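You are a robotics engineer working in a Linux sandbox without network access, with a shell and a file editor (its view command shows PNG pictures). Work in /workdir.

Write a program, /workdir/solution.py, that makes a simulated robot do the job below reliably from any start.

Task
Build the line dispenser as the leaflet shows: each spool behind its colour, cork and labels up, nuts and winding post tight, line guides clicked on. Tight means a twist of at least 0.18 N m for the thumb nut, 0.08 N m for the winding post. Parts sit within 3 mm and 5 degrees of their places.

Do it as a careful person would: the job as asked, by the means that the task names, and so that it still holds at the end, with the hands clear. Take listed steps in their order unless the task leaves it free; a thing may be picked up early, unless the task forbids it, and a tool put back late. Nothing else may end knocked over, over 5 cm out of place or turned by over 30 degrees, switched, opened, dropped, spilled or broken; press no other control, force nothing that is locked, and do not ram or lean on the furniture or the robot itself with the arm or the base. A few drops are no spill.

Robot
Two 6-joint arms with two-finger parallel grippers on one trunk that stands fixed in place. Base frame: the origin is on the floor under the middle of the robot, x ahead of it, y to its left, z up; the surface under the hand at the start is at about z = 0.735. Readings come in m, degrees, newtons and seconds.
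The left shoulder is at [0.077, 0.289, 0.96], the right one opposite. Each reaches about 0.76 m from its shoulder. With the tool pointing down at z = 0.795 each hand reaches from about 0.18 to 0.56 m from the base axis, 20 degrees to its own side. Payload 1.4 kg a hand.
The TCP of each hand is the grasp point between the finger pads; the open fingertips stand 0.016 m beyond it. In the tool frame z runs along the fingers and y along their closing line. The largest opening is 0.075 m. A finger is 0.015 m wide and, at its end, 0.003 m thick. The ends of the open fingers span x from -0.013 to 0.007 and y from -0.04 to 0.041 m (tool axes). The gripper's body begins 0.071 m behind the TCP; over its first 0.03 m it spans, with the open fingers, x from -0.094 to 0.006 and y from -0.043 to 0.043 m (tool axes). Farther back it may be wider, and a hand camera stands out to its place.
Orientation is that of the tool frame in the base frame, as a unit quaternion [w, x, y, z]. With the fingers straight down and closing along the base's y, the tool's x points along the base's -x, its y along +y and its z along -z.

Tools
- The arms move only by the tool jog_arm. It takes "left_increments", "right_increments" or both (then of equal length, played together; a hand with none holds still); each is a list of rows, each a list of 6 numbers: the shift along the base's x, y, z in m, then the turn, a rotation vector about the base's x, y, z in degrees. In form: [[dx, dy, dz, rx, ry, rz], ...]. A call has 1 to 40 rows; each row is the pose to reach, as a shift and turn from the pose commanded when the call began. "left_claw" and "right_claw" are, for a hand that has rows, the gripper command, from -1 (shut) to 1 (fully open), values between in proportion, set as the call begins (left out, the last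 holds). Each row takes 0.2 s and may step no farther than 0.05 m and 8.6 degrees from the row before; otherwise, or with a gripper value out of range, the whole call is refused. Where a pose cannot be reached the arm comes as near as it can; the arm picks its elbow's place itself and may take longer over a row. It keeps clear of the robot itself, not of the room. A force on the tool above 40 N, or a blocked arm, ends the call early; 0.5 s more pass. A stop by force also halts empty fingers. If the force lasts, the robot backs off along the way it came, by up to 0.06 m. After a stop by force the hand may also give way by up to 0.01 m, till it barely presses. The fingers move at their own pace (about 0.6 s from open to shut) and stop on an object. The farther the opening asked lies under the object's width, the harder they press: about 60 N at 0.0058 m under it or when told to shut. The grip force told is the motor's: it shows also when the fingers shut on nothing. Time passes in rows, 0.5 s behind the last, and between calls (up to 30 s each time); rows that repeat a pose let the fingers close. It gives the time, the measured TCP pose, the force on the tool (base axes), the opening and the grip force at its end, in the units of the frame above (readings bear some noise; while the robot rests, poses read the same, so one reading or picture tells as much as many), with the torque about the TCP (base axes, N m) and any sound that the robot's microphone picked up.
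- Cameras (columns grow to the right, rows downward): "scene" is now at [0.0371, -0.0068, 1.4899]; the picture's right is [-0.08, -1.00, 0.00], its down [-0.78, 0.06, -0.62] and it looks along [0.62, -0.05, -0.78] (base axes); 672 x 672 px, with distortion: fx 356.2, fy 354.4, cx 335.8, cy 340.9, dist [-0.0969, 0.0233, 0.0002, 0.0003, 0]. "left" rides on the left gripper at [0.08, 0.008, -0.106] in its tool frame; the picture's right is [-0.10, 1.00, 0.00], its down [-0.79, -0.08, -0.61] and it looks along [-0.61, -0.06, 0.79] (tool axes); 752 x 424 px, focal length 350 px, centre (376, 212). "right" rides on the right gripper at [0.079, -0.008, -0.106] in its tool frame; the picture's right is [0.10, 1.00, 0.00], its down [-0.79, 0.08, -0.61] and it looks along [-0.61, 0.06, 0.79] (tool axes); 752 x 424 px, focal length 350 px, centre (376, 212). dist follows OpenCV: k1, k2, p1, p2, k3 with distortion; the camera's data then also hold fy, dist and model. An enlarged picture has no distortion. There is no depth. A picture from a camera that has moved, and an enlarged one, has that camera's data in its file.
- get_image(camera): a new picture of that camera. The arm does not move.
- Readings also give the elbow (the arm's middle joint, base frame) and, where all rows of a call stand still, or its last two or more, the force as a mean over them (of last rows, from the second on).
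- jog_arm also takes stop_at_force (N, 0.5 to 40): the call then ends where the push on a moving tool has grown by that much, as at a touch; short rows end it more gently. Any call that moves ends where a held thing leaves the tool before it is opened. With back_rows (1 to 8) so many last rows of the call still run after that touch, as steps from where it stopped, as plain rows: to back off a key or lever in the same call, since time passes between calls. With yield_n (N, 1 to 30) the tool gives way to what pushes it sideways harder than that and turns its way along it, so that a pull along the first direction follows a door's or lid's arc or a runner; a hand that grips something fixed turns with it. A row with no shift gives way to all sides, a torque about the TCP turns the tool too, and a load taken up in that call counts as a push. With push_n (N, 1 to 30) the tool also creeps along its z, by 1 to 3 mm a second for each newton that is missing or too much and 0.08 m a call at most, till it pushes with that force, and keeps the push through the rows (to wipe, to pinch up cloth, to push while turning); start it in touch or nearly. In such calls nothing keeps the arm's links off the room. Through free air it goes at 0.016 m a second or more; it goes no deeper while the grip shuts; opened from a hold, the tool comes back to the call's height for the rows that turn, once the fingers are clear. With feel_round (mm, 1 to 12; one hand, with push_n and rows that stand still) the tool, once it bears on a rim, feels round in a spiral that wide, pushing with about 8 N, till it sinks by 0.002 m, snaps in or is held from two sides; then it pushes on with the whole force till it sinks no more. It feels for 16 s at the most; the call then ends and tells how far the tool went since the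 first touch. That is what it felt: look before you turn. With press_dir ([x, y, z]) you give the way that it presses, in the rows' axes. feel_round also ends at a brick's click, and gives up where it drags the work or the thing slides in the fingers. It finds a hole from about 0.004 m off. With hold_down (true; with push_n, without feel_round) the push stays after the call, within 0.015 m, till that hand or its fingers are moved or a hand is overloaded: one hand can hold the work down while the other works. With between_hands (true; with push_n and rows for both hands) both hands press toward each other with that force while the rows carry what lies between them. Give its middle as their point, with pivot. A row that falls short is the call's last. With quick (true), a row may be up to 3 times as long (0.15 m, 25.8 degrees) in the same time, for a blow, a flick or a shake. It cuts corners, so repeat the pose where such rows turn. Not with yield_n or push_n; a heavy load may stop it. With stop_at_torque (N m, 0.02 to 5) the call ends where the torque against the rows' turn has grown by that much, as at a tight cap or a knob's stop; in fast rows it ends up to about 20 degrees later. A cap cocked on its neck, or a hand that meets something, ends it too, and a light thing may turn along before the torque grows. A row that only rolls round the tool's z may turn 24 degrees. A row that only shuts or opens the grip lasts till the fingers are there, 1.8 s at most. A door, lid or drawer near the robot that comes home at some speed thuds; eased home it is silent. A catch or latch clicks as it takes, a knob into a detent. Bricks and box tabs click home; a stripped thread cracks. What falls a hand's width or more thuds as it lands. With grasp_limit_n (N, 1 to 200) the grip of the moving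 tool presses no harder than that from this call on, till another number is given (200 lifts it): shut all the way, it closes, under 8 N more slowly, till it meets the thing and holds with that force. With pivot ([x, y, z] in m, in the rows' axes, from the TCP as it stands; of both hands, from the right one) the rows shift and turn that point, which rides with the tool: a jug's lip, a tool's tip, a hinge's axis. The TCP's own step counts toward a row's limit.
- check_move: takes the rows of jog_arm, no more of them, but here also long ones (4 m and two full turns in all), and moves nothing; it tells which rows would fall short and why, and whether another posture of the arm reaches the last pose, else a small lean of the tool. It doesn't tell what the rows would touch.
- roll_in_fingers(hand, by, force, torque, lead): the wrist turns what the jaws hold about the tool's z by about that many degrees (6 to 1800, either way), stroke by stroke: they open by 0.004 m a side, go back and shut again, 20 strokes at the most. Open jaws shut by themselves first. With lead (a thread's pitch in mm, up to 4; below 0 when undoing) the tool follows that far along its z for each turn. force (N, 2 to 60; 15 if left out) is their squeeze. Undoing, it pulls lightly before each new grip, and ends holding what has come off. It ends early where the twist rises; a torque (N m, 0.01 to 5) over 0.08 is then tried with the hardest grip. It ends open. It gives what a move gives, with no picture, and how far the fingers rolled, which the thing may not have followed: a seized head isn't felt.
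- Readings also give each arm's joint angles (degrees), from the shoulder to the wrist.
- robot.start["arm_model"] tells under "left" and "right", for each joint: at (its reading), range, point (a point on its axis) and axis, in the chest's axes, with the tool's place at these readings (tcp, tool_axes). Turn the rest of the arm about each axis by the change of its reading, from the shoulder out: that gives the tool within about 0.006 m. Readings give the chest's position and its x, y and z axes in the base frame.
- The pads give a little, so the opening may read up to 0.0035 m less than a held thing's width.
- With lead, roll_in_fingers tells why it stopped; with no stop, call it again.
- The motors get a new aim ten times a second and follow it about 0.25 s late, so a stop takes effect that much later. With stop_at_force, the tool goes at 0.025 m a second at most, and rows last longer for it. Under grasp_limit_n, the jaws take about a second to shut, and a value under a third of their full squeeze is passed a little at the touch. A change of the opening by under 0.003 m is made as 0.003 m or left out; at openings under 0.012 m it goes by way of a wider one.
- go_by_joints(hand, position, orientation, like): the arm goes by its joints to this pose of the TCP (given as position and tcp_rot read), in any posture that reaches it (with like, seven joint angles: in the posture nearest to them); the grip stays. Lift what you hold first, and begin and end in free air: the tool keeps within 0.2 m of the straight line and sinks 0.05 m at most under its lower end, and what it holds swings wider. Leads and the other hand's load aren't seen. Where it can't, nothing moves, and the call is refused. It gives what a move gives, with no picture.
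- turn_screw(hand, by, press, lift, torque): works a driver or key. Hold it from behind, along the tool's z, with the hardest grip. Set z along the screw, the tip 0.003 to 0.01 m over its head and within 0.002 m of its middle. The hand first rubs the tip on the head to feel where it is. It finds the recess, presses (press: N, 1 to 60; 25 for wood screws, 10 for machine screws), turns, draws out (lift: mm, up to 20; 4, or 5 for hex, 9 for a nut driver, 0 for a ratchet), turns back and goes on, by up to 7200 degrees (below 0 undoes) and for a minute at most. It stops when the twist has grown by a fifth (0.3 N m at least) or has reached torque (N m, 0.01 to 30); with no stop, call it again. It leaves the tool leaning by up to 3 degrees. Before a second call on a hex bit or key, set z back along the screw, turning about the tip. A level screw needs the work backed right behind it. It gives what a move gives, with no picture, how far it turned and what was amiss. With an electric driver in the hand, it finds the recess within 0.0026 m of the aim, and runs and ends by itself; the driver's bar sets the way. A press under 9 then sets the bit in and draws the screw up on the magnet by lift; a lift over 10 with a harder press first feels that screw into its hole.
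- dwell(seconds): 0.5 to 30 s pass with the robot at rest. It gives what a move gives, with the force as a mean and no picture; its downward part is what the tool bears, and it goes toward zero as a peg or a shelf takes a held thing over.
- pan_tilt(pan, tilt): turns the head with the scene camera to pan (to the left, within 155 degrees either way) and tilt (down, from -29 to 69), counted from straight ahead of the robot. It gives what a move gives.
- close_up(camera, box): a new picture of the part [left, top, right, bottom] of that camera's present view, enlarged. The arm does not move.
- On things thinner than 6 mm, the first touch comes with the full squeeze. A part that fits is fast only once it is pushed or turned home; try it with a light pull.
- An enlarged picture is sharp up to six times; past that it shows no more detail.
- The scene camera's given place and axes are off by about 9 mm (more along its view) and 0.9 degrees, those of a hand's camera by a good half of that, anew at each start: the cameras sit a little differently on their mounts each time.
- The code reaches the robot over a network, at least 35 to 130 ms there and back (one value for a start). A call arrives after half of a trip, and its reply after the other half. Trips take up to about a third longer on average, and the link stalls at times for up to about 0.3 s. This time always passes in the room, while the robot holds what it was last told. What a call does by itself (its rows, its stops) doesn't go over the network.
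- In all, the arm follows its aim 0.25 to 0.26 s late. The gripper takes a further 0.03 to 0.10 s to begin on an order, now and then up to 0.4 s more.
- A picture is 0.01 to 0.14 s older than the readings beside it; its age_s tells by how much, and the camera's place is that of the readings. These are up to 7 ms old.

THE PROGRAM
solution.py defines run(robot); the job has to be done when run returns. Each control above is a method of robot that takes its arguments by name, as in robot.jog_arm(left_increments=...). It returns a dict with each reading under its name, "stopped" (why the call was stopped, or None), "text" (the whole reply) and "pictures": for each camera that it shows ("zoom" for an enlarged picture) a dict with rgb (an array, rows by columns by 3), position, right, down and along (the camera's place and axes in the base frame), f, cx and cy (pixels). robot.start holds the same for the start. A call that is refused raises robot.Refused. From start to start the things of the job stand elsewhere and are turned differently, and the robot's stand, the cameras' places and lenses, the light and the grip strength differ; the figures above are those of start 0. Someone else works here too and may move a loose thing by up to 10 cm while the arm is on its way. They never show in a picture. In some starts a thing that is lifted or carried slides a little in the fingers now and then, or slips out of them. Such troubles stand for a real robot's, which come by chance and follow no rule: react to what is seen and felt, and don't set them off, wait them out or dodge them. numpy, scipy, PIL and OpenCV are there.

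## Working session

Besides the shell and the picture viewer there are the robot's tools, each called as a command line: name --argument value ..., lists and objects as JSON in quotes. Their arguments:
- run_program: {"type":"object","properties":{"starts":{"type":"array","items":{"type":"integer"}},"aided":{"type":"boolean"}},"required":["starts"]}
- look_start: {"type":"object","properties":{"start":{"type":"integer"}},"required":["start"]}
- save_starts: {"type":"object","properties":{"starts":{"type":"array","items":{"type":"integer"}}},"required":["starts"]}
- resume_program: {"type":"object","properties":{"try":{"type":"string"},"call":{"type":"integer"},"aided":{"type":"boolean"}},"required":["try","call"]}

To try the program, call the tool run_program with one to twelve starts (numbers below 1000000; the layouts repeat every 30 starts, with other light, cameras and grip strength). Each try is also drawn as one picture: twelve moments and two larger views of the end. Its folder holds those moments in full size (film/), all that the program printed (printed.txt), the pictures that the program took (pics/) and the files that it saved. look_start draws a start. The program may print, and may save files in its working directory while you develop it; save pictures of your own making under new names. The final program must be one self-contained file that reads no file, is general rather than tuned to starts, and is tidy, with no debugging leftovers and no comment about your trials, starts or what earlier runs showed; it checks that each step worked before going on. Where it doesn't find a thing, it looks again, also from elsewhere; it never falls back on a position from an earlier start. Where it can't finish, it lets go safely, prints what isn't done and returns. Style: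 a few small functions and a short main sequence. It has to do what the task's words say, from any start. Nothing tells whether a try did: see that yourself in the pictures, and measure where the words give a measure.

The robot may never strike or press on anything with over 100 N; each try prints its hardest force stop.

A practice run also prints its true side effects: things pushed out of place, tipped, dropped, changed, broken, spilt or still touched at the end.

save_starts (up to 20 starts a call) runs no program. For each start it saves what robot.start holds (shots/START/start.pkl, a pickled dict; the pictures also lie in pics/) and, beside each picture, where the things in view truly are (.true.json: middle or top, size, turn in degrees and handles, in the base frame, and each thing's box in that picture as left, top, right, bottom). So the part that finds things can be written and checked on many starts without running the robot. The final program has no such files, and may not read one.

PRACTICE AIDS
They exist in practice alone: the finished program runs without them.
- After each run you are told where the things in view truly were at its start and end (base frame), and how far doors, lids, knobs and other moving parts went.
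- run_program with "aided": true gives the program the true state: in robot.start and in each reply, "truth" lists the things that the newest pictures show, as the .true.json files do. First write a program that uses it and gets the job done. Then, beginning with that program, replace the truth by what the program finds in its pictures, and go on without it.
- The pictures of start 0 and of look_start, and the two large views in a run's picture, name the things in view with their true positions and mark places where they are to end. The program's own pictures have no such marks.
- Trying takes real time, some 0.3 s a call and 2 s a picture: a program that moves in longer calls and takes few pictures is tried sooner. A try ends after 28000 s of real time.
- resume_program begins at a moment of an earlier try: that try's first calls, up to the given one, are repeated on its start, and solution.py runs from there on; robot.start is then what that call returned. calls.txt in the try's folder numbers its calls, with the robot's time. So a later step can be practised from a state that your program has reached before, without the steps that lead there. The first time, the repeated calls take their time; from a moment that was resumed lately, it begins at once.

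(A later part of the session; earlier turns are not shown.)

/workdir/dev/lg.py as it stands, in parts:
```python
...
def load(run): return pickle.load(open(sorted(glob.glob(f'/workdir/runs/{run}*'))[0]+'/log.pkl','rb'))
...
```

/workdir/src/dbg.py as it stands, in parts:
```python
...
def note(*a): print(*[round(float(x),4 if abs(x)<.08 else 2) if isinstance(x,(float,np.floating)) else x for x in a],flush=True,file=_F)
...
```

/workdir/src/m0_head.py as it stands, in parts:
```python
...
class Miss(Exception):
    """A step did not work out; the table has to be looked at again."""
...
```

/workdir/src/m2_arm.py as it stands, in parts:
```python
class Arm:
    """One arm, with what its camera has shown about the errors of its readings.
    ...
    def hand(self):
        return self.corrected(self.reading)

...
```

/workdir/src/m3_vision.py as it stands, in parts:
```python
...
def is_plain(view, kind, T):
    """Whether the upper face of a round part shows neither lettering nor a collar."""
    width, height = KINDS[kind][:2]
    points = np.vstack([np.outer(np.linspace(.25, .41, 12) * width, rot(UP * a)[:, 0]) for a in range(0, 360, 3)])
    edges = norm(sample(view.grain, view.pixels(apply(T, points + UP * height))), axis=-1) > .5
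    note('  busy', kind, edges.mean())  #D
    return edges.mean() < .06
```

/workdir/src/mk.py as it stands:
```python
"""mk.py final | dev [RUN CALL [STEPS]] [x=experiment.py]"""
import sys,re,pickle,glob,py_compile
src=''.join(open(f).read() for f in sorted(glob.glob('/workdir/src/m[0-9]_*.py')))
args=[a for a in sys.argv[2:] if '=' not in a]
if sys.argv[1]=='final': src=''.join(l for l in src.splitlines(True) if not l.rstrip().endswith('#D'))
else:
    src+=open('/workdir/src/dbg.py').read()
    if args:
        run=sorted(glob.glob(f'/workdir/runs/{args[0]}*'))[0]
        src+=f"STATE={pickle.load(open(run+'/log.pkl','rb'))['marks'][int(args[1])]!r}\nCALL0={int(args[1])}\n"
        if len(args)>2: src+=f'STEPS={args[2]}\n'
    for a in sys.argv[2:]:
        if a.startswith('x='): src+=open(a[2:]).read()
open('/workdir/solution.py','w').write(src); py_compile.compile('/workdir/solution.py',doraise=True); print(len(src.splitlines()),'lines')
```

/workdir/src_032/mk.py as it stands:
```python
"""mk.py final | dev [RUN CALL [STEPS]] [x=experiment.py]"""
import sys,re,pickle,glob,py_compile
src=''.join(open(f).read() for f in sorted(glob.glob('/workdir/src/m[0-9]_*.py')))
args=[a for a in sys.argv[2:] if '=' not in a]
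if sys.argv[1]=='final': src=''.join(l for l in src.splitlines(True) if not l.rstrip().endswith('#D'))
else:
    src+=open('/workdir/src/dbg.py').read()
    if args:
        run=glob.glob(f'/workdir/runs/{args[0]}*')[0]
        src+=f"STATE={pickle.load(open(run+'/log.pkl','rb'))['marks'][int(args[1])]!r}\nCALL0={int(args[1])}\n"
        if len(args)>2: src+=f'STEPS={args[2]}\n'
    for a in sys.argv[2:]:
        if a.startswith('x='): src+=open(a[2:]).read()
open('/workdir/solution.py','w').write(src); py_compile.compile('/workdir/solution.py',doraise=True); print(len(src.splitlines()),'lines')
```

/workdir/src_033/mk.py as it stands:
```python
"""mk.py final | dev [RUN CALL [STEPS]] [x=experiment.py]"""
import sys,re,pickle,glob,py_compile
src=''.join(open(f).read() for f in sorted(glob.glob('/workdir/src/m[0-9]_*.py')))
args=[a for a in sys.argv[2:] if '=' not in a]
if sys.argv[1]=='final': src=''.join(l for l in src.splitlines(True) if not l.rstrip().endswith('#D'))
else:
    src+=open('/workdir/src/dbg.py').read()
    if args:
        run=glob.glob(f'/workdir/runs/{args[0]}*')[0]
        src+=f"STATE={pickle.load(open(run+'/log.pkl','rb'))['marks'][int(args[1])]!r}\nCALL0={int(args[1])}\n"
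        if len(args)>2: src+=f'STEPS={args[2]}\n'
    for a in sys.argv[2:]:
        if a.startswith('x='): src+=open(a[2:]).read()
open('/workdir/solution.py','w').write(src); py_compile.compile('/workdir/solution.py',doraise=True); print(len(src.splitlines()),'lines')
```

```bash
cd /workdir/src; sed -i 's/return edges.mean() < .06/return edges.mean() < .08/' m3_vision.py; cat > xdrop.py <<'E'
_play=Arm.play; _rng=np.random.default_rng()
def _dropping(self,poses,opening=None,**o):
    if self.load and len(poses)>7 and opening is None and not o and _tb.extract_stack()[-3].name=='carry' and _rng.random()<.22:
        k=_rng.integers(2,len(poses)-2); _play(self,poses[:k]); kind=self.load.kind; note('DROP',kind,(self.hand@self.held)[:3,3]*1e3)
        self.load=None; _play(self,poses[k:k+3],self.width+.005); raise Miss('DROPPED '+kind)
    return _play(self,poses,opening,**o)
Arm.play=_dropping
E
python mk.py dev x=xdrop.py; cd ../dev; timeout 500 sh pla.sh 3 | tail -8
```

```text
1691 lines
0 0 n=22 t=2.3;1 0 n=19 t=3.7;2 0 n=21 t=1.3;3 0 n=18 t=1.8;4 0 n=19 t=8.9;5 0 n=22 t=2.2;6 2 n=17 t=9.8;7 6 n=22 t=2.8;8 0 n=24 t=1.8;9 0 n=17 t=1.5;10 0 n=20 t=1.9;11 0 n=21 t=2.5;12 0 n=21 t=2.8;13 0 n=20 t=1.5;14 0 n=19 t=1.2;15 0 n=21 t=7.5;16 0 n=27 t=18.5;17 0 n=19 t=2.1;18 0 n=21 t=3.3;19 2 n=19 t=2.0;20 0 n=27 t=2.0;21 0 n=19 t=1.5;22 6 n=21 t=3.6;23 0 n=22 t=2.1;24 0 n=18 t=1.6;25 0 n=20 t=1.8;26 0 n=22 t=1.4;27 5 n=19 t=3.9;28 0 n=20 t=7.0;29 0 n=26 t=2.4;
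```

```bash
cd /workdir; ls; ls runs | tail -5; wc -l src/*.py; cat src/m0_head.py src/m2_arm.py
```

```text
__pycache__
dev
dump.py
dump2.py
pics
runs
shots
solution.py
src
src_030
src_032
src_033
start0
033_start29
033_start3
033_start9
034_start9
035_start9
   65 src/dbg.py
  117 src/m0_head.py
   40 src/m1_kin.py
  198 src/m2_arm.py
  285 src/m3_vision.py
  155 src/m4_survey.py
  293 src/m5_plan.py
  438 src/m6_skills.py
   93 src/m7_main.py
   14 src/mk.py
   25 src/x1.py
   32 src/x2.py
   32 src/x3.py
    7 src/xdrop.py
 1794 total
"""Builds the line dispenser with two soft arms.

The head camera surveys the table before every step. The base is first drawn to where
the hands can stand upright over its pins, and parts that lie too far are fetched nearer.
Each part is then guided onto its pin by the hand's own camera, in the leaflet's order.
Lengths are in m, angles in degrees; a pose is a 4 x 4 matrix in the base frame.
"""
from collections import Counter, namedtuple
from contextlib import suppress
from functools import cached_property, lru_cache

import cv2
import numpy as np
from numpy.linalg import inv, norm
from scipy.ndimage import maximum_filter1d
from scipy.optimize import least_squares
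from scipy.spatial.transform import Rotation

UP = np.array([0., 0., 1.])
TABLE, BASE_TOP = .735, .747                # heights of the table and of the top of the base
CRUISE = .85                                # height of the empty hand's TCP on its ways
TRUNK = .17                                 # x in front of which the hands have to stay

# The base in its own frame: origin in the middle of its top, labels toward -y.
BASE_HALF = np.array([.14, .065])
SLOTS = dict(blue=-.092, yellow=-.012, brown=.068)
LABEL_HALF, LABEL_Y = .028, (-.0497, -.03685)
SPINDLE_Y, PEG_Y, STUD = .028, -.0241, (.1204, -.036)

# width, height: size. hold: how far over its foot the fingertips end. squeeze: grip in N.
# Heights over the base: of the top of its pin, of its foot when put on (rest) and when home (seat).
Kind = namedtuple('Kind', 'width height hold squeeze pin rest seat', defaults=(0, 0, 0))
KINDS = dict(disc=Kind(.038, .010, .0025, 25, .056, 0, 0),
             spool=Kind(.053, .028, .010, 40, .056, .010, .010),
             nut=Kind(.028, .016, .005, 30, .056, .045, .038),
             guide=Kind(.018, .033, .010, 60, .0095, 0, 0),
             post=Kind(.020, .062, .034, 40, .011, .004, 0),
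             spindle=Kind(.008, .056, .014, 60))
# Ways to lie fallen: the kind of part, how far it is tipped over and turned about its own axis,
# the point of that axis where it is gripped, as counted from its foot, and the height of this point.
Fall = namedtuple('Fall', 'kind tip twist middle level')
FALLS = {'overturned disc': Fall('disc', 180, 0, .005, .005), 'disc on its rim': Fall('disc', 90, 0, .005, .019),
         'overturned spool': Fall('spool', 180, 0, .014, .014), 'spool on its rim': Fall('spool', 90, 0, .022, .0266),
         'overturned nut': Fall('nut', 180, 0, .008, .008), 'nut on its rim': Fall('nut', 90, 0, .0107, .014),
         'guide on its back': Fall('guide', 90, 90, .014, .007), 'guide on its side': Fall('guide', 90, 0, .014, .009),
         'lying post': Fall('post', 90, 0, .034, .01)}
KINDS.update({name: Kind(KINDS[fall.kind].width, 2 * fall.level, max(.0025, fall.level - .008), KINDS[fall.kind].squeeze)
              for name, fall in FALLS.items()})
ROUND = {'disc', 'spool', 'nut', 'post', 'spindle', 'overturned disc', 'overturned spool', 'overturned nut'}
TIGHT = dict(nut=.22, post=.12)                     # twists in N m at which turning stops
Part = namedtuple('Part', 'kind colour pose')       # the pose is that of its foot


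class Miss(Exception):
    """A step did not work out; the table has to be looked at again."""


# ---------------------------------------------------------------- geometry

def rot(v):
    return cv2.Rodrigues(np.radians(np.asarray(v, float)))[0]


def rvec(R):
    return Rotation.from_matrix(R).as_rotvec(degrees=True)


def unit(v):
    return v / norm(v, axis=-1, keepdims=True)


def wrap(angle, full=360):
    return (angle + full / 2) % full - full / 2


def heading(v):
    return np.degrees(np.arctan2(v[..., 1], v[..., 0]))


def pose(p, R=np.eye(3)):
    T = np.eye(4)
    T[:3, :3], T[:3, 3] = R, p
    return T


def upright(p, yaw=0):
    return pose(p, rot(UP * yaw))


def raised(T, height):
    return pose(UP * height) @ T


def apply(T, points):
    return np.asarray(points) @ T[:3, :3].T + T[:3, 3]


def facing(yaw, tilt=0):
    """Tool axes with the fingers down, their tips tilted toward the direction yaw."""
    return rot(UP * yaw) @ rot([0, 180 - tilt, 0])


def lie(kind):
    """The pose of a fallen part's foot, in a frame on the table whose x points toward its top."""
    fall = FALLS[kind]
    return pose(UP * fall.level, rot([0, fall.tip, 0])) @ upright(-UP * fall.middle, fall.twist)


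def sort_of(part):
    """What a part or a home is, whichever way it lies; only spools go by colour."""
    kind = FALLS[part.kind].kind if part.kind in FALLS else part.kind
    return kind, part.colour if kind == 'spool' else ''


def grid(xs, ys, zs=(0,)):
    return np.stack(np.meshgrid(xs, ys, zs, indexing='ij'), -1).reshape(-1, 3)



class Arm:
    """One arm, with what its camera has shown about the errors of its readings.

    reading: the TCP as the motors tell it. aim: as commanded. hand: as it is believed to be.
    load: the part that it carries, with the pose that this had on the table. held: its pose in the tool frame.
    """

    def __init__(self, robot, side, shoulder):
        self.robot, self.side, self.shoulder = robot, side, shoulder
        self.lean, self.lean_doubt, self.sag, self.camera_error = np.zeros(3), .1, 0., np.eye(4)
        self.lag, self.astray, self.load, self.held = FRICTION.copy(), False, None, None
        self.read(robot.start)
        self.aim = self.reading
        self.camera = View(robot.start['pictures'][side], inv(self.reading))      # in the tool frame

    def read(self, reply):
        self.reply = reply
        w, x, y, z = reply[self.side + '_tcp_rot']
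        self.reading = pose(reply[self.side + '_position'], Rotation.from_quat([x, y, z, w]).as_matrix())
        self.q = inverse(self.shoulder, self.reading)
        self.width, self.text = reply[self.side + '_width'], reply['text']
        self.snapped = 'snap' in str(reply.get('heard'))

    def azimuth(self, T):
        return heading(T[:3, 3] - self.shoulder)

    def radius(self, T):
        return norm(T[:2, 3] - self.shoulder[:2])

    def corrected(self, T, sign=1):
        """The true pose for a reading; with sign -1, the reading for a true pose."""
        pivot = T @ pose([-TCP[0], 0, 0])
        R = rot(sign * rot(UP * self.azimuth(pivot)) @ self.lean) @ T[:3, :3]
        return pose(pivot[:3, 3] + sign * self.sag * UP + TCP[0] * R[:, 0], R)

    @property
    def hand(self):
        return self.corrected(self.reading)

    def level(self, T, height, lean=False):
        """Learns from a thing seen at T that truly stands level at this height; returns its pose."""
        held, before = inv(self.hand) @ T, (self.lean, self.sag)
        if lean:
            self.lean = self.lean + rot(-UP * self.azimuth(self.hand)) @ np.degrees(np.cross(T[:3, 2], UP))
        self.sag += height - (self.hand @ held)[2, 3]
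        if abs(self.sag) > .02 or norm(self.lean) > 8:
            self.lean, self.sag = before
            raise Miss('the picture does not agree with the readings')
        T = self.hand @ held
        return upright(T[:3, 3], heading(T[:3, 0]))

    def joints(self, T):
        return inverse(self.shoulder, self.corrected(T, -1))

    def slack(self, T):
        """How far the joint that is nearest to the end of its range stays from it, with the hand at T."""
        q = self.joints(T)
        return min(np.min(q - LOWEST), np.min(HIGHEST - q))

    def nearest(self, T):
        """The pose T, with the fingers tilted outward as far as it takes to reach it."""
        for tilt in range(0, 45, 3):
            tilted = pose(T[:3, 3], rot(rot(UP * self.azimuth(T)) @ [0, -tilt, 0]) @ T[:3, :3])
            if self.slack(tilted) > 0:
                return tilted
        return T

    def look(self, closely_at=None):
        """A view through the hand's camera, or an enlarged one round a point in the tool frame."""
        if closely_at is None:
            picture = self.robot.get_image(camera=self.side)['pictures'][self.side]
        else:
            middle = np.clip(self.camera.pixels(closely_at), 100, np.array(self.camera.rgb.shape[1::-1]) - 100)
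            box = np.int32(np.r_[middle - 100, middle + 100]).tolist()
            picture = self.robot.close_up(camera=self.side, box=box)['pictures']['zoom']
        return View(picture, self.hand @ self.camera_error @ inv(self.reading))

    def play(self, poses, opening=None, **options):
        """Runs through these aims. Returns whether that ended early at a twist or by feel, as was asked."""
        if opening is not None:
            options[self.side + '_claw'] = float(np.clip(opening / .0375 - 1, -1, 1))
        for first in range(0, len(poses), 40):
            rows = poses[first:first + 40]
            options[self.side + '_increments'] = [
                np.r_[T[:3, 3] - self.aim[:3, 3], rvec(T[:3, :3] @ self.aim[:3, :3].T)].tolist() for T in rows]
            self.read(self.robot.jog_arm(**options))
            self.aim = rows[-1]
            if self.reply['stopped'] or 'out of reach' in self.text or 'feel_round' in options:
                self.aim, self.astray = self.reading, True
                if 'left the tool' in self.text:
                    self.load = None
                    raise Miss('it has slipped out of the fingers')
                if 'torque grew' in self.text or 'feel_round' in options:
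                    return True
                raise Miss(self.reply['stopped'] or 'a pose is out of reach')
        return False

    def aim_anew(self):
        """After a stop the commanded pose is known only roughly; this sets it to the present one."""
        present = [list(self.reply[self.side + key]) for key in ('_position', '_tcp_rot', '_joint angles')]
        self.aim, self.astray = self.reading, False
        self.read(self.robot.go_by_joints(hand=self.side, **dict(zip(('position', 'orientation', 'like'), present))))

    def route(self, start, q, step=.035):
        """Aims that lead from the pose start to the joint angles q, evenly in height."""
        q0, end = inverse(self.shoulder, start), forward(self.shoulder, q)[0]
        slip = start[:3, 3] - forward(self.shoulder, q0)[0][:3, 3]

        def at(t):
            T = pose(slip * (1 - t)) @ forward(self.shoulder, q0 + (q - q0) * t)[0]
            return raised(T, start[2, 3] * (1 - t) + end[2, 3] * t - T[2, 3])

        probes = [at(t) for t in np.linspace(0, 1, 7)]
        moves = [inv(a) @ b for a, b in zip(probes, probes[1:])]
        rows = int(6 * max(max(norm(T[:3, 3]) / step, norm(rvec(T[:3, :3])) / 7.5) for T in moves)) + 1
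        return [at(t) for t in np.arange(1, rows + 1) / rows]

    def go(self, *goals, opening=None):
        poses = [self.aim]
        for T in goals:
            poses += self.route(poses[-1], np.clip(self.joints(self.nearest(T)), LOWEST - 3, HIGHEST + 2))
        self.play(poses[1:] + poses[-1:], opening)

    def travel(self, T, height=CRUISE, opening=None):
        """Goes up, and then over to the place above T."""
        self.go(*(raised(P, max(0, height - P[2, 3])) for P in (self.hand, T)), opening=opening)

    def shift(self, d, step=.008):
        rows = int(norm(d) / step) + 1
        self.play([pose(d * min(1, k / rows)) @ self.aim for k in range(1, rows + 2)])

    def downward(self, T):
        """Joint angles at T, and the way that each joint turns as the hand comes down there."""
        q = self.joints(T)
        way = np.where(q >= self.joints(raised(T, .01)), 1, -1)
        way[[0, 4, 5]] = 1
        return q, way

    def settle(self, T):
        """Comes to T exactly: every joint arrives from a known side and is aimed past it by its lag."""
        q, way = self.downward(T)
        aim = q + way * self.lag
        run_up = [forward(self.shoulder, aim - way * RUN_UP * t)[0] for t in (1, .72, .5, .34, .22, .12, .05, 0, 0)]
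        self.play(self.route(self.aim, aim - way * RUN_UP, .025) + run_up)
        self.lag += (np.clip(way * (aim - self.q), -FRICTION, 3 * FRICTION) - self.lag) / 2

    def creep(self, T):
        """Goes the short way to T, with every joint that has to turn aimed past its place by its lag."""
        q = self.joints(T)
        poses = self.route(self.aim, q + np.tanh((q - self.q) / .2) * self.lag, .008)
        self.play(poses + poses[-1:])

    def flex(self, q, force):
        """By how much the joints have to be aimed farther for the hand to push with this force."""
        return force @ forward(self.shoulder, q)[1][:3] / STIFFNESS

    def press(self, T, force):
        """Pushes straight down at T."""
        q, way = self.downward(T)
        poses = self.route(self.aim, q + way * self.lag + self.flex(q, -UP * force), .005)
        self.play(poses + poses[-1:])

    def glide(self, d, push=np.zeros(3), step=.01):
        """Moves straight by d from where the hand truly is, allowing for friction and for a push."""
        aims = []
        for t in np.linspace(0, 1, int(norm(d) / step) + 2):
            q = inverse(self.shoulder, pose(d * t) @ self.reading)
            rates = np.linalg.solve(forward(self.shoulder, q)[1], np.r_[unit(d), 0, 0, 0])
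            aims.append(q + np.tanh(2 * rates) * FRICTION + self.flex(q, push))
        self.play(self.route(self.aim, aims[0], .015) + [forward(self.shoulder, q)[0] for q in aims[1:]])

    def roll(self, angle, pace, sink=0, **options):
        """Turns the hand about the line of its fingers, clockwise as seen from above."""
        rows = int(abs(angle) / pace) + 1
        return self.play([raised(self.aim, -sink * min(1, 3 * t)) @ upright(0, angle * t)
                          for t in np.arange(1, rows + 1) / rows], **options)

    def shut(self, force):
        self.play([self.aim], 0, grasp_limit_n=force)

    def feel_in(self, force):
        """Presses down, feeling round for the hole."""
        self.play([self.aim], push_n=force, feel_round=4, press_dir=[0, 0, -1])

    def let_go(self, spare, rise):
        """Takes all strain off what is held, opens by so much and rises."""
        self.load = None
        self.play(self.route(self.aim, self.q, .015))
        self.play([self.aim], self.width + spare)
        start = self.hand
        straight = next((h for h in (.035, .02) if self.slack(raised(start, h)) > -2), .01)
        self.glide(UP * min(rise, straight), step=.015)
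        if rise > straight + .005:
            self.go(raised(start, rise))
        if self.astray:
            self.aim_anew()
```

```bash
cd /workdir; cat src/m1_kin.py src/m6_skills.py
```

```text
# ---------------------------------------------------------------- the arm

SHOULDERS = np.array([[.06, .3, .96], [.06, -.3, .96]])       # left, right
# Each joint: its axis, and its place in the frame of the joint before it.
JOINT_AXES = np.eye(3)[[2, 1, 1, 1, 0, 2]]
JOINT_PLACES = np.array([[0, 0, 0], [.02, 0, 0], [0, 0, .264], [-.06, 0, .245], [0, 0, .074], [0, 0, 0]])
TCP = np.array([.044, 0, .1663])
LOWEST = np.array([-110, -80, 33, -84, -80, -112])
HIGHEST = np.array([110, 112, 168, 78, 80, 112])
STIFFNESS = np.radians([80, 80, 80, 10, 10, 10])        # N m per degree
FRICTION = np.array([.33, 1.35, .8, .6, .68, .55])      # degrees by which a joint trails its aim
RUN_UP = np.array([1.5, 4.5, 3.5, 2.8, 2.2, 2.2])       # degrees that take up this slack for certain


def forward(shoulder, q):
    """Pose of the TCP and its Jacobian at the joint angles q."""
    p, R, places, axes = shoulder, np.eye(3), [], []
    for axis, place, angle in zip(JOINT_AXES, JOINT_PLACES, q):
        p, R = p + R @ place, R @ rot(axis * angle)
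        places.append(p)
        axes.append(R @ axis)
    p = p + R @ TCP
    return pose(p, R), np.vstack([np.cross(axes, p - places).T, np.transpose(axes)])


def inverse(shoulder, T):
    """Joint angles for a pose of the TCP; the elbow is nearly straight where it is too far."""
    wrist = apply(T, -TCP) - shoulder
    turn = heading(wrist)
    R = rot(-UP * turn) @ T[:3, :3]
    pitch = np.arctan2(R[0, 2], R[2, 2]) % (2 * np.pi)
    x, z = np.array([norm(wrist[:2]) - JOINT_PLACES[1, 0], wrist[2]]) \
        - JOINT_PLACES[4, 2] * np.array([np.sin(pitch), np.cos(pitch)])
    upper, fore = norm(JOINT_PLACES[2:4], axis=1)
    bend = np.arccos(np.clip((x * x + z * z - upper ** 2 - fore ** 2) / (2 * upper * fore), -1, .985))
    lift = np.arctan2(x, z) - np.arctan2(fore * np.sin(bend), upper + fore * np.cos(bend))
    bend -= np.arctan2(JOINT_PLACES[3, 0], JOINT_PLACES[3, 2])
    return np.r_[turn, np.degrees([lift, bend, pitch - lift - bend, -np.arcsin(R[1, 2]),
                                   np.arctan2(R[1, 0], R[1, 1])])]

# ---------------------------------------------------------------- seeing with the hands

STANDING = .003, .003, .005, .02, .02, .1        # how far the rough pose of a loose part may be off


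def fingertip(view, shade, hand, side, opening):
    """The pixel of one dark fingertip, or None where it does not stand out."""
    xs, ys = np.arange(.034, -.022, -.0002), side * (opening / 2 + np.arange(-.014, .024, .0002))
    pixels = view.pixels(apply(hand, grid(xs, ys, [.016]))).reshape(len(xs), -1, 2)
    dark = cv2.morphologyEx(np.uint8(sample(shade, pixels) < .66), cv2.MORPH_OPEN, np.ones((5, 5)))
    patches = cv2.connectedComponents(dark)[1]
    if not patches.any():
        return None
    finger = patches == np.bincount(patches[patches > 0]).argmax()
    end = finger.any(1).argmax()
    if not 0 < end < len(xs) - 20 or not 0 < finger[end + 4].sum() <= 28:
        return None
    return pixels[end, round(np.flatnonzero(finger[end + 4]).mean())]


def find_camera_error(arm):
    """How the camera truly sits on the hand, from where it sees the fingertips at three openings."""
    shots, tips, pixels = [], [], []
    for opening in (.075, .05, .025):
        arm.play([arm.aim], opening)
        view = arm.look()
        grey = cv2.GaussianBlur(view.rgb.mean(-1), (0, 0), .7)
        shots.append((grey / np.median(grey[:140]), arm.width))
    behind = np.maximum(np.max([grey for grey, _ in shots], 0), .8)
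    for grey, opening in shots:
        for side in (-1, 1):
            pixel = fingertip(view, grey / behind, arm.hand, side, opening)
            if pixel is not None:
                tips.append([.0065, side * (opening / 2 + .0015), .014])
                pixels.append(pixel)
    if len(tips) < 5:
        return None
    camera = inv(arm.hand) @ view.pose

    def error(x):
        return camera @ pose(x[:3] / 1e3, rot(x[3:])) @ inv(camera)

    def misses(x):
        return view.pixels(apply(arm.hand @ inv(error(x)), tips)) - pixels

    x = least_squares(lambda x: np.r_[misses(x).ravel() / .4, x / [5, 5, 7, .6, .8, .8]], np.zeros(6),
                      loss='soft_l1').x
    note('cal', arm.side, x, abs(misses(x)).max(1))  #D
    return error(x) @ arm.camera_error if np.sort(abs(misses(x)).max(1))[4] < 1 else None


def find_base(arm, guess, span=0):
    """The base as the hand's camera sees it. With span, it is first sought that far round the guess."""
    view = arm.look()
    if span:
        guess = match_base(view, guess, span, range(-8, 9, 4))[1]
    T, support = fit(view, 'base', guess, [.02, .02, .02, arm.lean_doubt, arm.lean_doubt, .1], (24, 16, 8, 4, 3))
    keep(view, 'base', guess, T, support)  #D
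    if support < 40 or T[2, 2] < .98:
        raise Miss('the base is not where it was')
    T = arm.level(T, BASE_TOP, lean=True)
    arm.lean_doubt = max(.004, arm.lean_doubt * min(1, 40 / support))
    note('base', support, T[:2, 3] * 1e3, heading(T[:3, 0]), 'lean', arm.lean[:2], 'sag', arm.sag * 1e3)  #D
    return T


def find_part(view, part, span, heights, doubt, turns=range(-18, 19, 6)):
    """The exact pose of a part that is within span of its pose, at about one of these heights over it."""
    score, T = max((match_part(view, part.kind, raised(part.pose, height), span, turns)
                    for height in heights), key=lambda match: match[0])
    T, support = fit(view, part.kind, T, doubt, [int(reach * (view.f / 350) ** .7) for reach in (4, 3, 2)])
    note(part.kind, 'score', score, support, 'moved', (T[:3, 3] - part.pose[:3, 3]) * 1e3, rvec(T[:3, :3] @ part.pose[:3, :3].T))  #D
    keep(view, part.kind, part.pose, T, support)  #D
    if score < .33 or support < 35:
        raise Miss(f'the {part.kind} is not where it was')
    return T


def find_standing(arm, part, T, span):
    """A loose part as the hand's camera sees it, sought within span of T."""
    view = arm.look(None if span else apply(inv(arm.hand) @ T, UP * KINDS[part.kind].height / 2))
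    heights = (0, -.008, .008) if span else (0, -.005, .005)
    seen = find_part(view, part._replace(pose=T), span or .01, heights, STANDING)
    if span and likeness(view, part.kind, part.colour, seen, 1) < .4:
        raise Miss(f'the {part.kind} has the wrong colour')
    return arm.level(seen, T[2, 3])


def find_held(arm):
    """Measures the pose of the carried part in the tool frame anew, since it may have slid."""
    part = arm.load
    view, expected = arm.look(apply(arm.held, UP * KINDS[part.kind].height / 2)), arm.hand @ arm.held
    if part.kind == 'guide':                # as dark as the fingers, it shows clearly only at its ends
        search = 0, np.arange(-.008, .0081, .001), [.0002, .0002, .003, .002, .002, .002]
    else:
        search = .008, (0, -.006, .006), [.004, .004, .005, .06, .06, .02]
    seen = find_part(view, part._replace(pose=expected), *search, turns=(0,))
    if part.kind == 'spool' and is_plain(view, part.kind, seen):
        raise Miss('the label of the spool is not up')
    note('held', (inv(arm.hand) @ seen)[:3, 3] * 1e3, 'w', arm.width, truth(arm, part.kind, seen))  #D
    arm.held = inv(arm.hand) @ seen


def look_at(arm, T, height, short):
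    """Holds the open hand that high over T and that far short of it, with T in view ahead of the fingers."""
    way = rot(UP * arm.azimuth(T))[:, 0]
    place = T[:3, 3] + UP * height + way * (np.clip(arm.radius(T) - short, .22, .42) - arm.radius(T))
    place[0] = max(place[0], TRUNK + .11)
    tilt = np.degrees(np.arctan2((T[:3, 3] - place) @ way + .08, height + .106)) - 29
    arm.travel(pose(place, facing(arm.azimuth(T), np.clip(tilt, -20, 35))), opening=.075)


def examine(arm, scene, part):
    """Looks from close by at how a part lies."""
    look_at(arm, part.pose, .115, .02)
    wide, close, found = arm.look(), arm.look(apply(inv(arm.hand) @ part.pose, UP * .01)), []
    keep(wide, 'wide ' + part.kind + ':' + part.colour, part.pose, part.pose, 0)  #D
    keep(close, 'close ' + part.kind + ':' + part.colour, part.pose, part.pose, 0)  #D
    for kind, colour in ways_to_lie(sort_of(part)):
        rough = match_part(wide, kind, part.pose, .03, range(0, 360, 15), .0015)[1]
        with suppress(Miss):
            T = find_part(close, Part(kind, colour, rough), .004, (0, -.006, .006, .012), STANDING, range(-12, 13, 4))
            score = likeness(close, kind, colour, T, match_part(close, kind, T, 0)[0])
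            if kind in PLAIN and is_plain(close, kind, T) != PLAIN[kind]:
                score -= .3
            found.append((score, Part(kind, colour, upright(T[:3, 3], heading(T[:3, 0])))))
    score, seen = max(found, key=lambda entry: entry[0], default=(0, None))
    note('EXAMINED', [(p.kind, round(float(s), 2)) for s, p in found], truth(arm, part.kind, part.pose))  #D
    if score < .2:
        scene.memory.false.append(part)
    else:
        seen.pose[2, 3] = BASE_TOP if off_base(scene.base, seen.pose[:3, 3]) < 0 else TABLE
        scene.memory.examined.append(seen)
    return np.zeros(3)


def search(arm, scene, home, place):
    """Looks round a place with the hand's camera for a part that the survey does not show."""
    look_at(arm, place, .2, .12)
    count = len(scene.parts)
    scene.add(arm.look(), [sort_of(home)])
    if len(scene.parts) == count:
        raise Miss(f'no {home.kind} is to be seen')
    return examine(arm, scene, scene.parts[-1])


def get_ready(arm, scene):
    """Learns how the camera sits and how the arm leans. Returns how far off the survey was."""
    for y in (.27, .2, .36):
        arm.go(pose([.27, y * np.sign(arm.shoulder[1]), .87], facing(0, -18)))
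        error = find_camera_error(arm)
        if error is not None:
            arm.camera_error = error
            break
    look_at(arm, scene.base, .17, .1)
    with suppress(Miss):
        return find_base(arm, find_base(arm, scene.base, .06))[:3, 3] - scene.base[:3, 3]
    return np.zeros(3)


# ---------------------------------------------------------------- handling

def hover(arm, goal, T, locate, within):
    """Settles the hand at goal(T), with T measured anew by locate until the two agree. Returns T."""
    for attempt in range(8):
        arm.settle(goal(T))
        try:
            T = locate(T, 0)
        except Miss:
            T = locate(T, .03)
        off = arm.hand[:3, 3] - goal(T)[:3, 3], rvec(arm.hand[:3, :3] @ goal(T)[:3, :3].T)
        note('  off', off[0] * 1e3, off[1])  #D
        if max(norm(off[0][:2]) / within, abs(off[0][2]) / .005, norm(off[1]) / 2) < 1 + attempt / 5:
            return T
    raise Miss('the hand does not come to rest in its place')


def first_sight(arm, hand, locate, opening):
    """Looks at a thing from well above the pose hand, and from farther back if need be."""
    T = hand
    for _ in range(2):
        T = pose(hand[:3, 3], arm.nearest(T)[:3, :3])
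        T = T @ pose(UP * min(-.09, (CRUISE - T[2, 3]) / T[2, 2]))
    arm.travel(T, opening=opening)
    try:
        return locate()
    except Miss:
        arm.go(pose(rot(UP * arm.azimuth(T)) @ [-.03, .02, .02]) @ arm.hand)
        return locate()


def seize(arm, part, grip, locate):
    """Closes the hand round a thing whose pose locate measures. Returns that pose."""
    kind = KINDS[part.kind]
    T = first_sight(arm, part.pose @ grip, lambda: locate(part.pose, .035), opening_for(part.kind))
    arm.travel(T @ grip, max(CRUISE - .025, (T @ grip)[2, 3] + kind.height - kind.hold + .02))
    T = hover(arm, lambda T: raised(T @ grip, kind.height - kind.hold + .015), T, locate, .0025)
    for attempt in range(4):
        off = (arm.hand - T @ grip)[:3, 3]
        note('  creep', off * 1e3)  #D
        if attempt > 1 and off[2] > .006:
            raise Miss(f'something is in the way beside the {part.kind}')
        if abs(off[2]) > .0015 or norm(off) > .003:
            arm.creep(T @ grip)
    arm.shut(kind.squeeze)
    note('shut', arm.width, (inv(T @ grip) @ arm.hand)[:3, 3] * 1e3)  #D
    if not .5 * kind.width < arm.width < kind.width + .003:
        raise Miss(f'the {part.kind} is not between the fingers')
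    return T


def pick_up(arm, part, grip):
    """Lifts a loose part. Returns how far it stood from where it was expected."""
    T = seize(arm, part, grip, lambda T, span: find_standing(arm, part, T, span))
    arm.load, arm.held = part._replace(pose=T), inv(arm.hand) @ T
    if part.kind not in ROUND:              # the pads turn it square
        arm.held = pose(arm.held[:3, 3], inv(grip)[:3, :3])
    arm.held[1, 3] = 0
    arm.glide(UP * .03)
    return T[:3, 3] - part.pose[:3, 3]


def carry(arm, scene, T):
    """Brings the carried part to T, no higher than it takes to pass over what stands on the way."""
    shape = np.vstack([gripper(arm.width), apply(arm.held, hull(arm.load.kind))])
    things = [part for part in scene.fixtures() + scene.parts if norm((part.pose - arm.load.pose)[:2, 3]) > .03]
    way = [arm.corrected(P) for P in [arm.reading] + arm.route(arm.reading, arm.joints(T @ inv(arm.held)), .03)]
    way = [pose([max(0, TRUNK - apply(P, shape)[:, 0].min()), 0, 0]) @ P for P in way]
    lifts = maximum_filter1d([headroom(apply(P, shape), things) for P in way], 3)
    lifts[[0, -1]] = np.maximum(lifts[[0, -1]], 0)
    arm.go(*(raised(P, lift) for P, lift in zip(way, lifts)))


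def put_down(arm, scene, T):
    """Stands the carried part on the table at T, feeling for the table."""
    kind = arm.load.kind
    carry(arm, scene, raised(T, .025))
    arm.settle(raised(T @ inv(arm.held), .018))
    for _ in range(9):
        before = arm.hand[2, 3]
        arm.shift(-.006 * UP)
        if before - arm.hand[2, 3] < .002:
            break
    note('down', (arm.hand @ arm.held)[:3, 3] * 1e3, truth(arm, kind, arm.hand @ arm.held, True))  #D
    arm.let_go(.02, KINDS[kind].height + .02)


def shift_part(arm, scene, part, grip, target):
    off = pick_up(arm, part, grip)
    put_down(arm, scene, pose(off) @ target)
    return off


def turn_up(arm, scene, part, grip, target):
    """Turns a fallen part by a quarter. One that was overturned then stands on its rim."""
    off = shift_part(arm, scene, part, grip, target)
    kind = sort_of(part)[0] + ' on its rim'
    if FALLS[part.kind].tip == 180:
        foot = pose(off) @ target @ lie(part.kind)
        middle = apply(foot, UP * FALLS[kind].middle)
        scene.memory.examined.append(Part(kind, part.colour, upright([*middle[:2], TABLE], heading(foot[:3, 2]))))
    scene.memory.suspect.add(sort_of(part))
    return off


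def push_on(arm, base):
    """Lowers the lined-up part onto its pin, feeling for the hole if need be. Returns whether it went on."""
    def height():
        return (inv(base) @ arm.hand @ arm.held)[2, 3]

    def press(force, farther=0):
        arm.press(raised(start, arm.hand[2, 3] - start[2, 3] - farther), force)
        note('  press', force, 'h', height() * 1e3, 'xy', (arm.hand - start)[:2, 3] * 1e3)  #D

    start, kind = arm.hand, KINDS[arm.load.kind]
    t0 = arm.reply['time']  #D
    arm.shift(UP * (kind.pin - .003 - height()), .003)
    press(3)
    if height() > kind.pin - .004 and not arm.snapped:
        arm.feel_in(18 if arm.load.kind == 'guide' else 4)
        note('  felt h', height() * 1e3, (arm.hand - start)[:3, 3] * 1e3, round(arm.reply['time'] - t0), arm.snapped)  #D
        if height() > kind.pin - .004 and not arm.snapped:
            return False
        start = arm.hand
    if arm.load.kind == 'guide':
        for force in (8, 12, 16, 20, 24):
            if not arm.snapped:
                press(force)
        return arm.snapped
    for _ in range(3):
        if height() > kind.rest + .002:
            press(1, height() - kind.rest)
    return True


def mount(arm, scene, part, grip, home):
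    """Takes a loose part, puts it on its pin and sees that it sits there."""
    kind = KINDS[part.kind]
    off = pick_up(arm, part, grip)
    over_pin = raised(home.pose, kind.pin - kind.seat + .006)
    carry(arm, scene, raised(scene.base @ over_pin, .015))
    base = find_base(arm, scene.base, .035)
    find_held(arm)
    for _ in range(3):
        base = hover(arm, lambda T: T @ over_pin @ inv(arm.held), base, lambda T, span: find_base(arm, T, span), .001)
        note('lined', truth(arm, part.kind, arm.hand @ arm.held, False, inv(base) @ arm.hand @ arm.held))  #D
        if push_on(arm, base):
            break
        arm.glide(UP * max(.01, (base @ over_pin - arm.hand @ arm.held)[2, 3] + .01))
        arm.aim_anew()
        with suppress(Miss):
            find_held(arm)
    else:
        raise Miss(f'the {part.kind} does not go onto its pin')
    arm.let_go(.009, CRUISE - arm.hand[2, 3])
    confirm(arm, scene, home, base)
    return off


def confirm(arm, scene, home, base):
    """Counts a part as mounted if it is seen in its place."""
    rest = KINDS[home.kind].rest
    if abs(height_on_pin(arm, home, base, rest) - rest) > .004:
        raise Miss(f'the {home.kind} does not sit in its place')
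    scene.memory.mounted.append(home)


def inspect(arm, scene, home):
    """After a mounting that went wrong: looks whether the part is on its pin all the same."""
    T = scene.base @ home.pose
    arm.travel(upright(T[:3, 3], arm.azimuth(T)) @ grip_on(home.kind), CRUISE + .02)
    base = find_base(arm, scene.base, .035)
    with suppress(Miss):
        confirm(arm, scene, home, base)
    return base[:3, 3] - scene.base[:3, 3]


def height_on_pin(arm, home, base, expected):
    """How high over the base a part is seen on its pin. If it doesn't show, the hand looks from elsewhere."""
    T, start = raised(home.pose, expected - home.pose[2, 3]), arm.hand
    for aside in ((0, 0, 0), (-.03, 0, .02), (0, .03, .02), (0, -.03, .02)):
        arm.go(pose(rot(UP * arm.azimuth(start)) @ aside) @ start, opening=.075)
        try:
            base = find_base(arm, base, .015)
            view = arm.look(apply(inv(arm.hand) @ base @ T, UP * KINDS[home.kind].height / 2))
            seen = find_part(view, home._replace(pose=base @ T), .001, np.arange(-.008, .012, .001),
                             [.0005, .0005, .004, .02, .02, .05], turns=(0,))
        except Miss:
            continue
        note('sits', (inv(base) @ seen - home.pose)[:3, 3] * 1e3, truth(arm, home.kind, base @ T, False, inv(base) @ seen))  #D
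        return (inv(base) @ seen)[2, 3]
    raise Miss(f'the {home.kind} is not on its pin')


def tighten(arm, scene, home):
    """Screws a nut or the post down, stroke by stroke, until two strokes running meet its seat."""
    kind, base, stops = KINDS[home.kind], scene.base, 0
    azimuth = arm.azimuth(base @ home.pose)

    def over(base, yaw, height=0):
        return upright(apply(base, home.pose[:3, 3]) + UP * (height + .001), azimuth + yaw) @ grip_on(home.kind)

    arm.travel(over(base, 0), CRUISE + .02, opening=kind.width + .035)
    base = find_base(arm, base, .035)
    off = base[:3, 3] - scene.base[:3, 3]
    arm.go(over(base, 100, .04))
    for stroke in range(24):
        for attempt in range(4):
            arm.settle(over(base, 100))
            if attempt == 0 and stroke % 4 == 0:
                base = find_base(arm, base, .015)
            if norm((arm.hand - over(base, 100))[:3, 3]) < .003:
                break
        arm.shut(kind.squeeze)
        if arm.width < .5 * kind.width:
            raise Miss(f'the {home.kind} is not between the fingers')
        q6 = arm.q[5]  #D
        stops = stops + 1 if arm.roll(200, 10, sink=.002, stop_at_torque=TIGHT[home.kind]) else 0
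        note('stroke', stroke, attempt, 'w', arm.width, 'rolled', arm.q[5] - q6, 'stops', stops, (arm.hand - over(base, 100))[:3, 3] * 1e3)  #D
        arm.let_go(.035, .015 if stops < 2 else CRUISE + .02 - arm.hand[2, 3])
        if stops == 2:
            break
        arm.roll(wrap(heading(-arm.aim[:3, 0]) - azimuth) - 100, 22)
    arm.go(over(base, 0, .06))
    if stops < 2 or height_on_pin(arm, home, base, kind.seat) > kind.seat + .0045:
        raise Miss(f'the {home.kind} is not tight')
    return off


def haul(arm, scene, handle, grip, way):
    """Draws the base over the table by one of its spindles."""
    at = inv(scene.base) @ handle.pose
    T = seize(arm, handle, grip, lambda T, span: find_base(arm, T @ inv(at), span) @ at)
    start, length = arm.reading, norm(way)
    for _ in range(int(length / .01) + 12):
        done, strain = (arm.reading - start)[:3, 3] @ unit(way), inverse(arm.shoulder, arm.aim) - arm.q
        note('  haul', done * 1e3, (arm.reading - start)[:3, 3] * 1e3, inverse(arm.shoulder, arm.aim) - arm.q, arm.width)  #D
        if done > length + .006 or abs(strain).max() > 25:
            break
        ahead = pose(unit(way) * (done + .02)) @ start
        ahead[:3, :3] = rot(UP * (arm.azimuth(ahead) - arm.azimuth(start))) @ start[:3, :3]
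        arm.play(arm.route(arm.aim, inverse(arm.shoulder, ahead) + strain, .02))
    arm.let_go(.02, .06)
    return T[:3, 3] - handle.pose[:3, 3]


def rake(arm, scene, part, tilt, roll, pull):
    """Draws a far part nearer with the tip of the shut fingers on its top."""
    def tip_on(T):
        return rake_on(arm, part._replace(pose=T), tilt, roll)

    def locate(T, span):
        return find_standing(arm, part, T, span)

    arm.travel(pose(unit(pull) * .03) @ tip_on(part.pose), opening=.004)
    T = hover(arm, lambda T: raised(tip_on(T), .02), locate(part.pose, .035), locate, .004)
    arm.glide((tip_on(T) - arm.hand)[:3, 3] - .002 * UP)
    arm.glide(-.002 * UP, -5 * UP)
    start = arm.hand
    while (arm.hand - start)[:3, 3] @ unit(pull) < norm(pull) and start[2, 3] - arm.hand[2, 3] < .005:
        before = arm.hand
        arm.glide(unit(pull) * .02, unit(pull) * 2.5 - 5 * UP)
        note('  rake', (arm.hand - start)[:3, 3] * 1e3, truth(arm, part.kind, arm.hand, True))  #D
        if norm((arm.hand - before)[:3, 3]) < .004:
            break
    arm.glide(UP * .06)
    return T[:3, 3] - part.pose[:3, 3]


def back_out(arm, scene):
    """After a miss: takes back what is still carried, and gets the open hand clear."""
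    with suppress(Miss):
        if arm.load and arm.width > .4 * KINDS[arm.load.kind].width:
            arm.glide(UP * .01)
            arm.aim_anew()
            put_down(arm, scene, arm.load.pose)
    arm.let_go(.02, max(.01, CRUISE - arm.hand[2, 3]))
```

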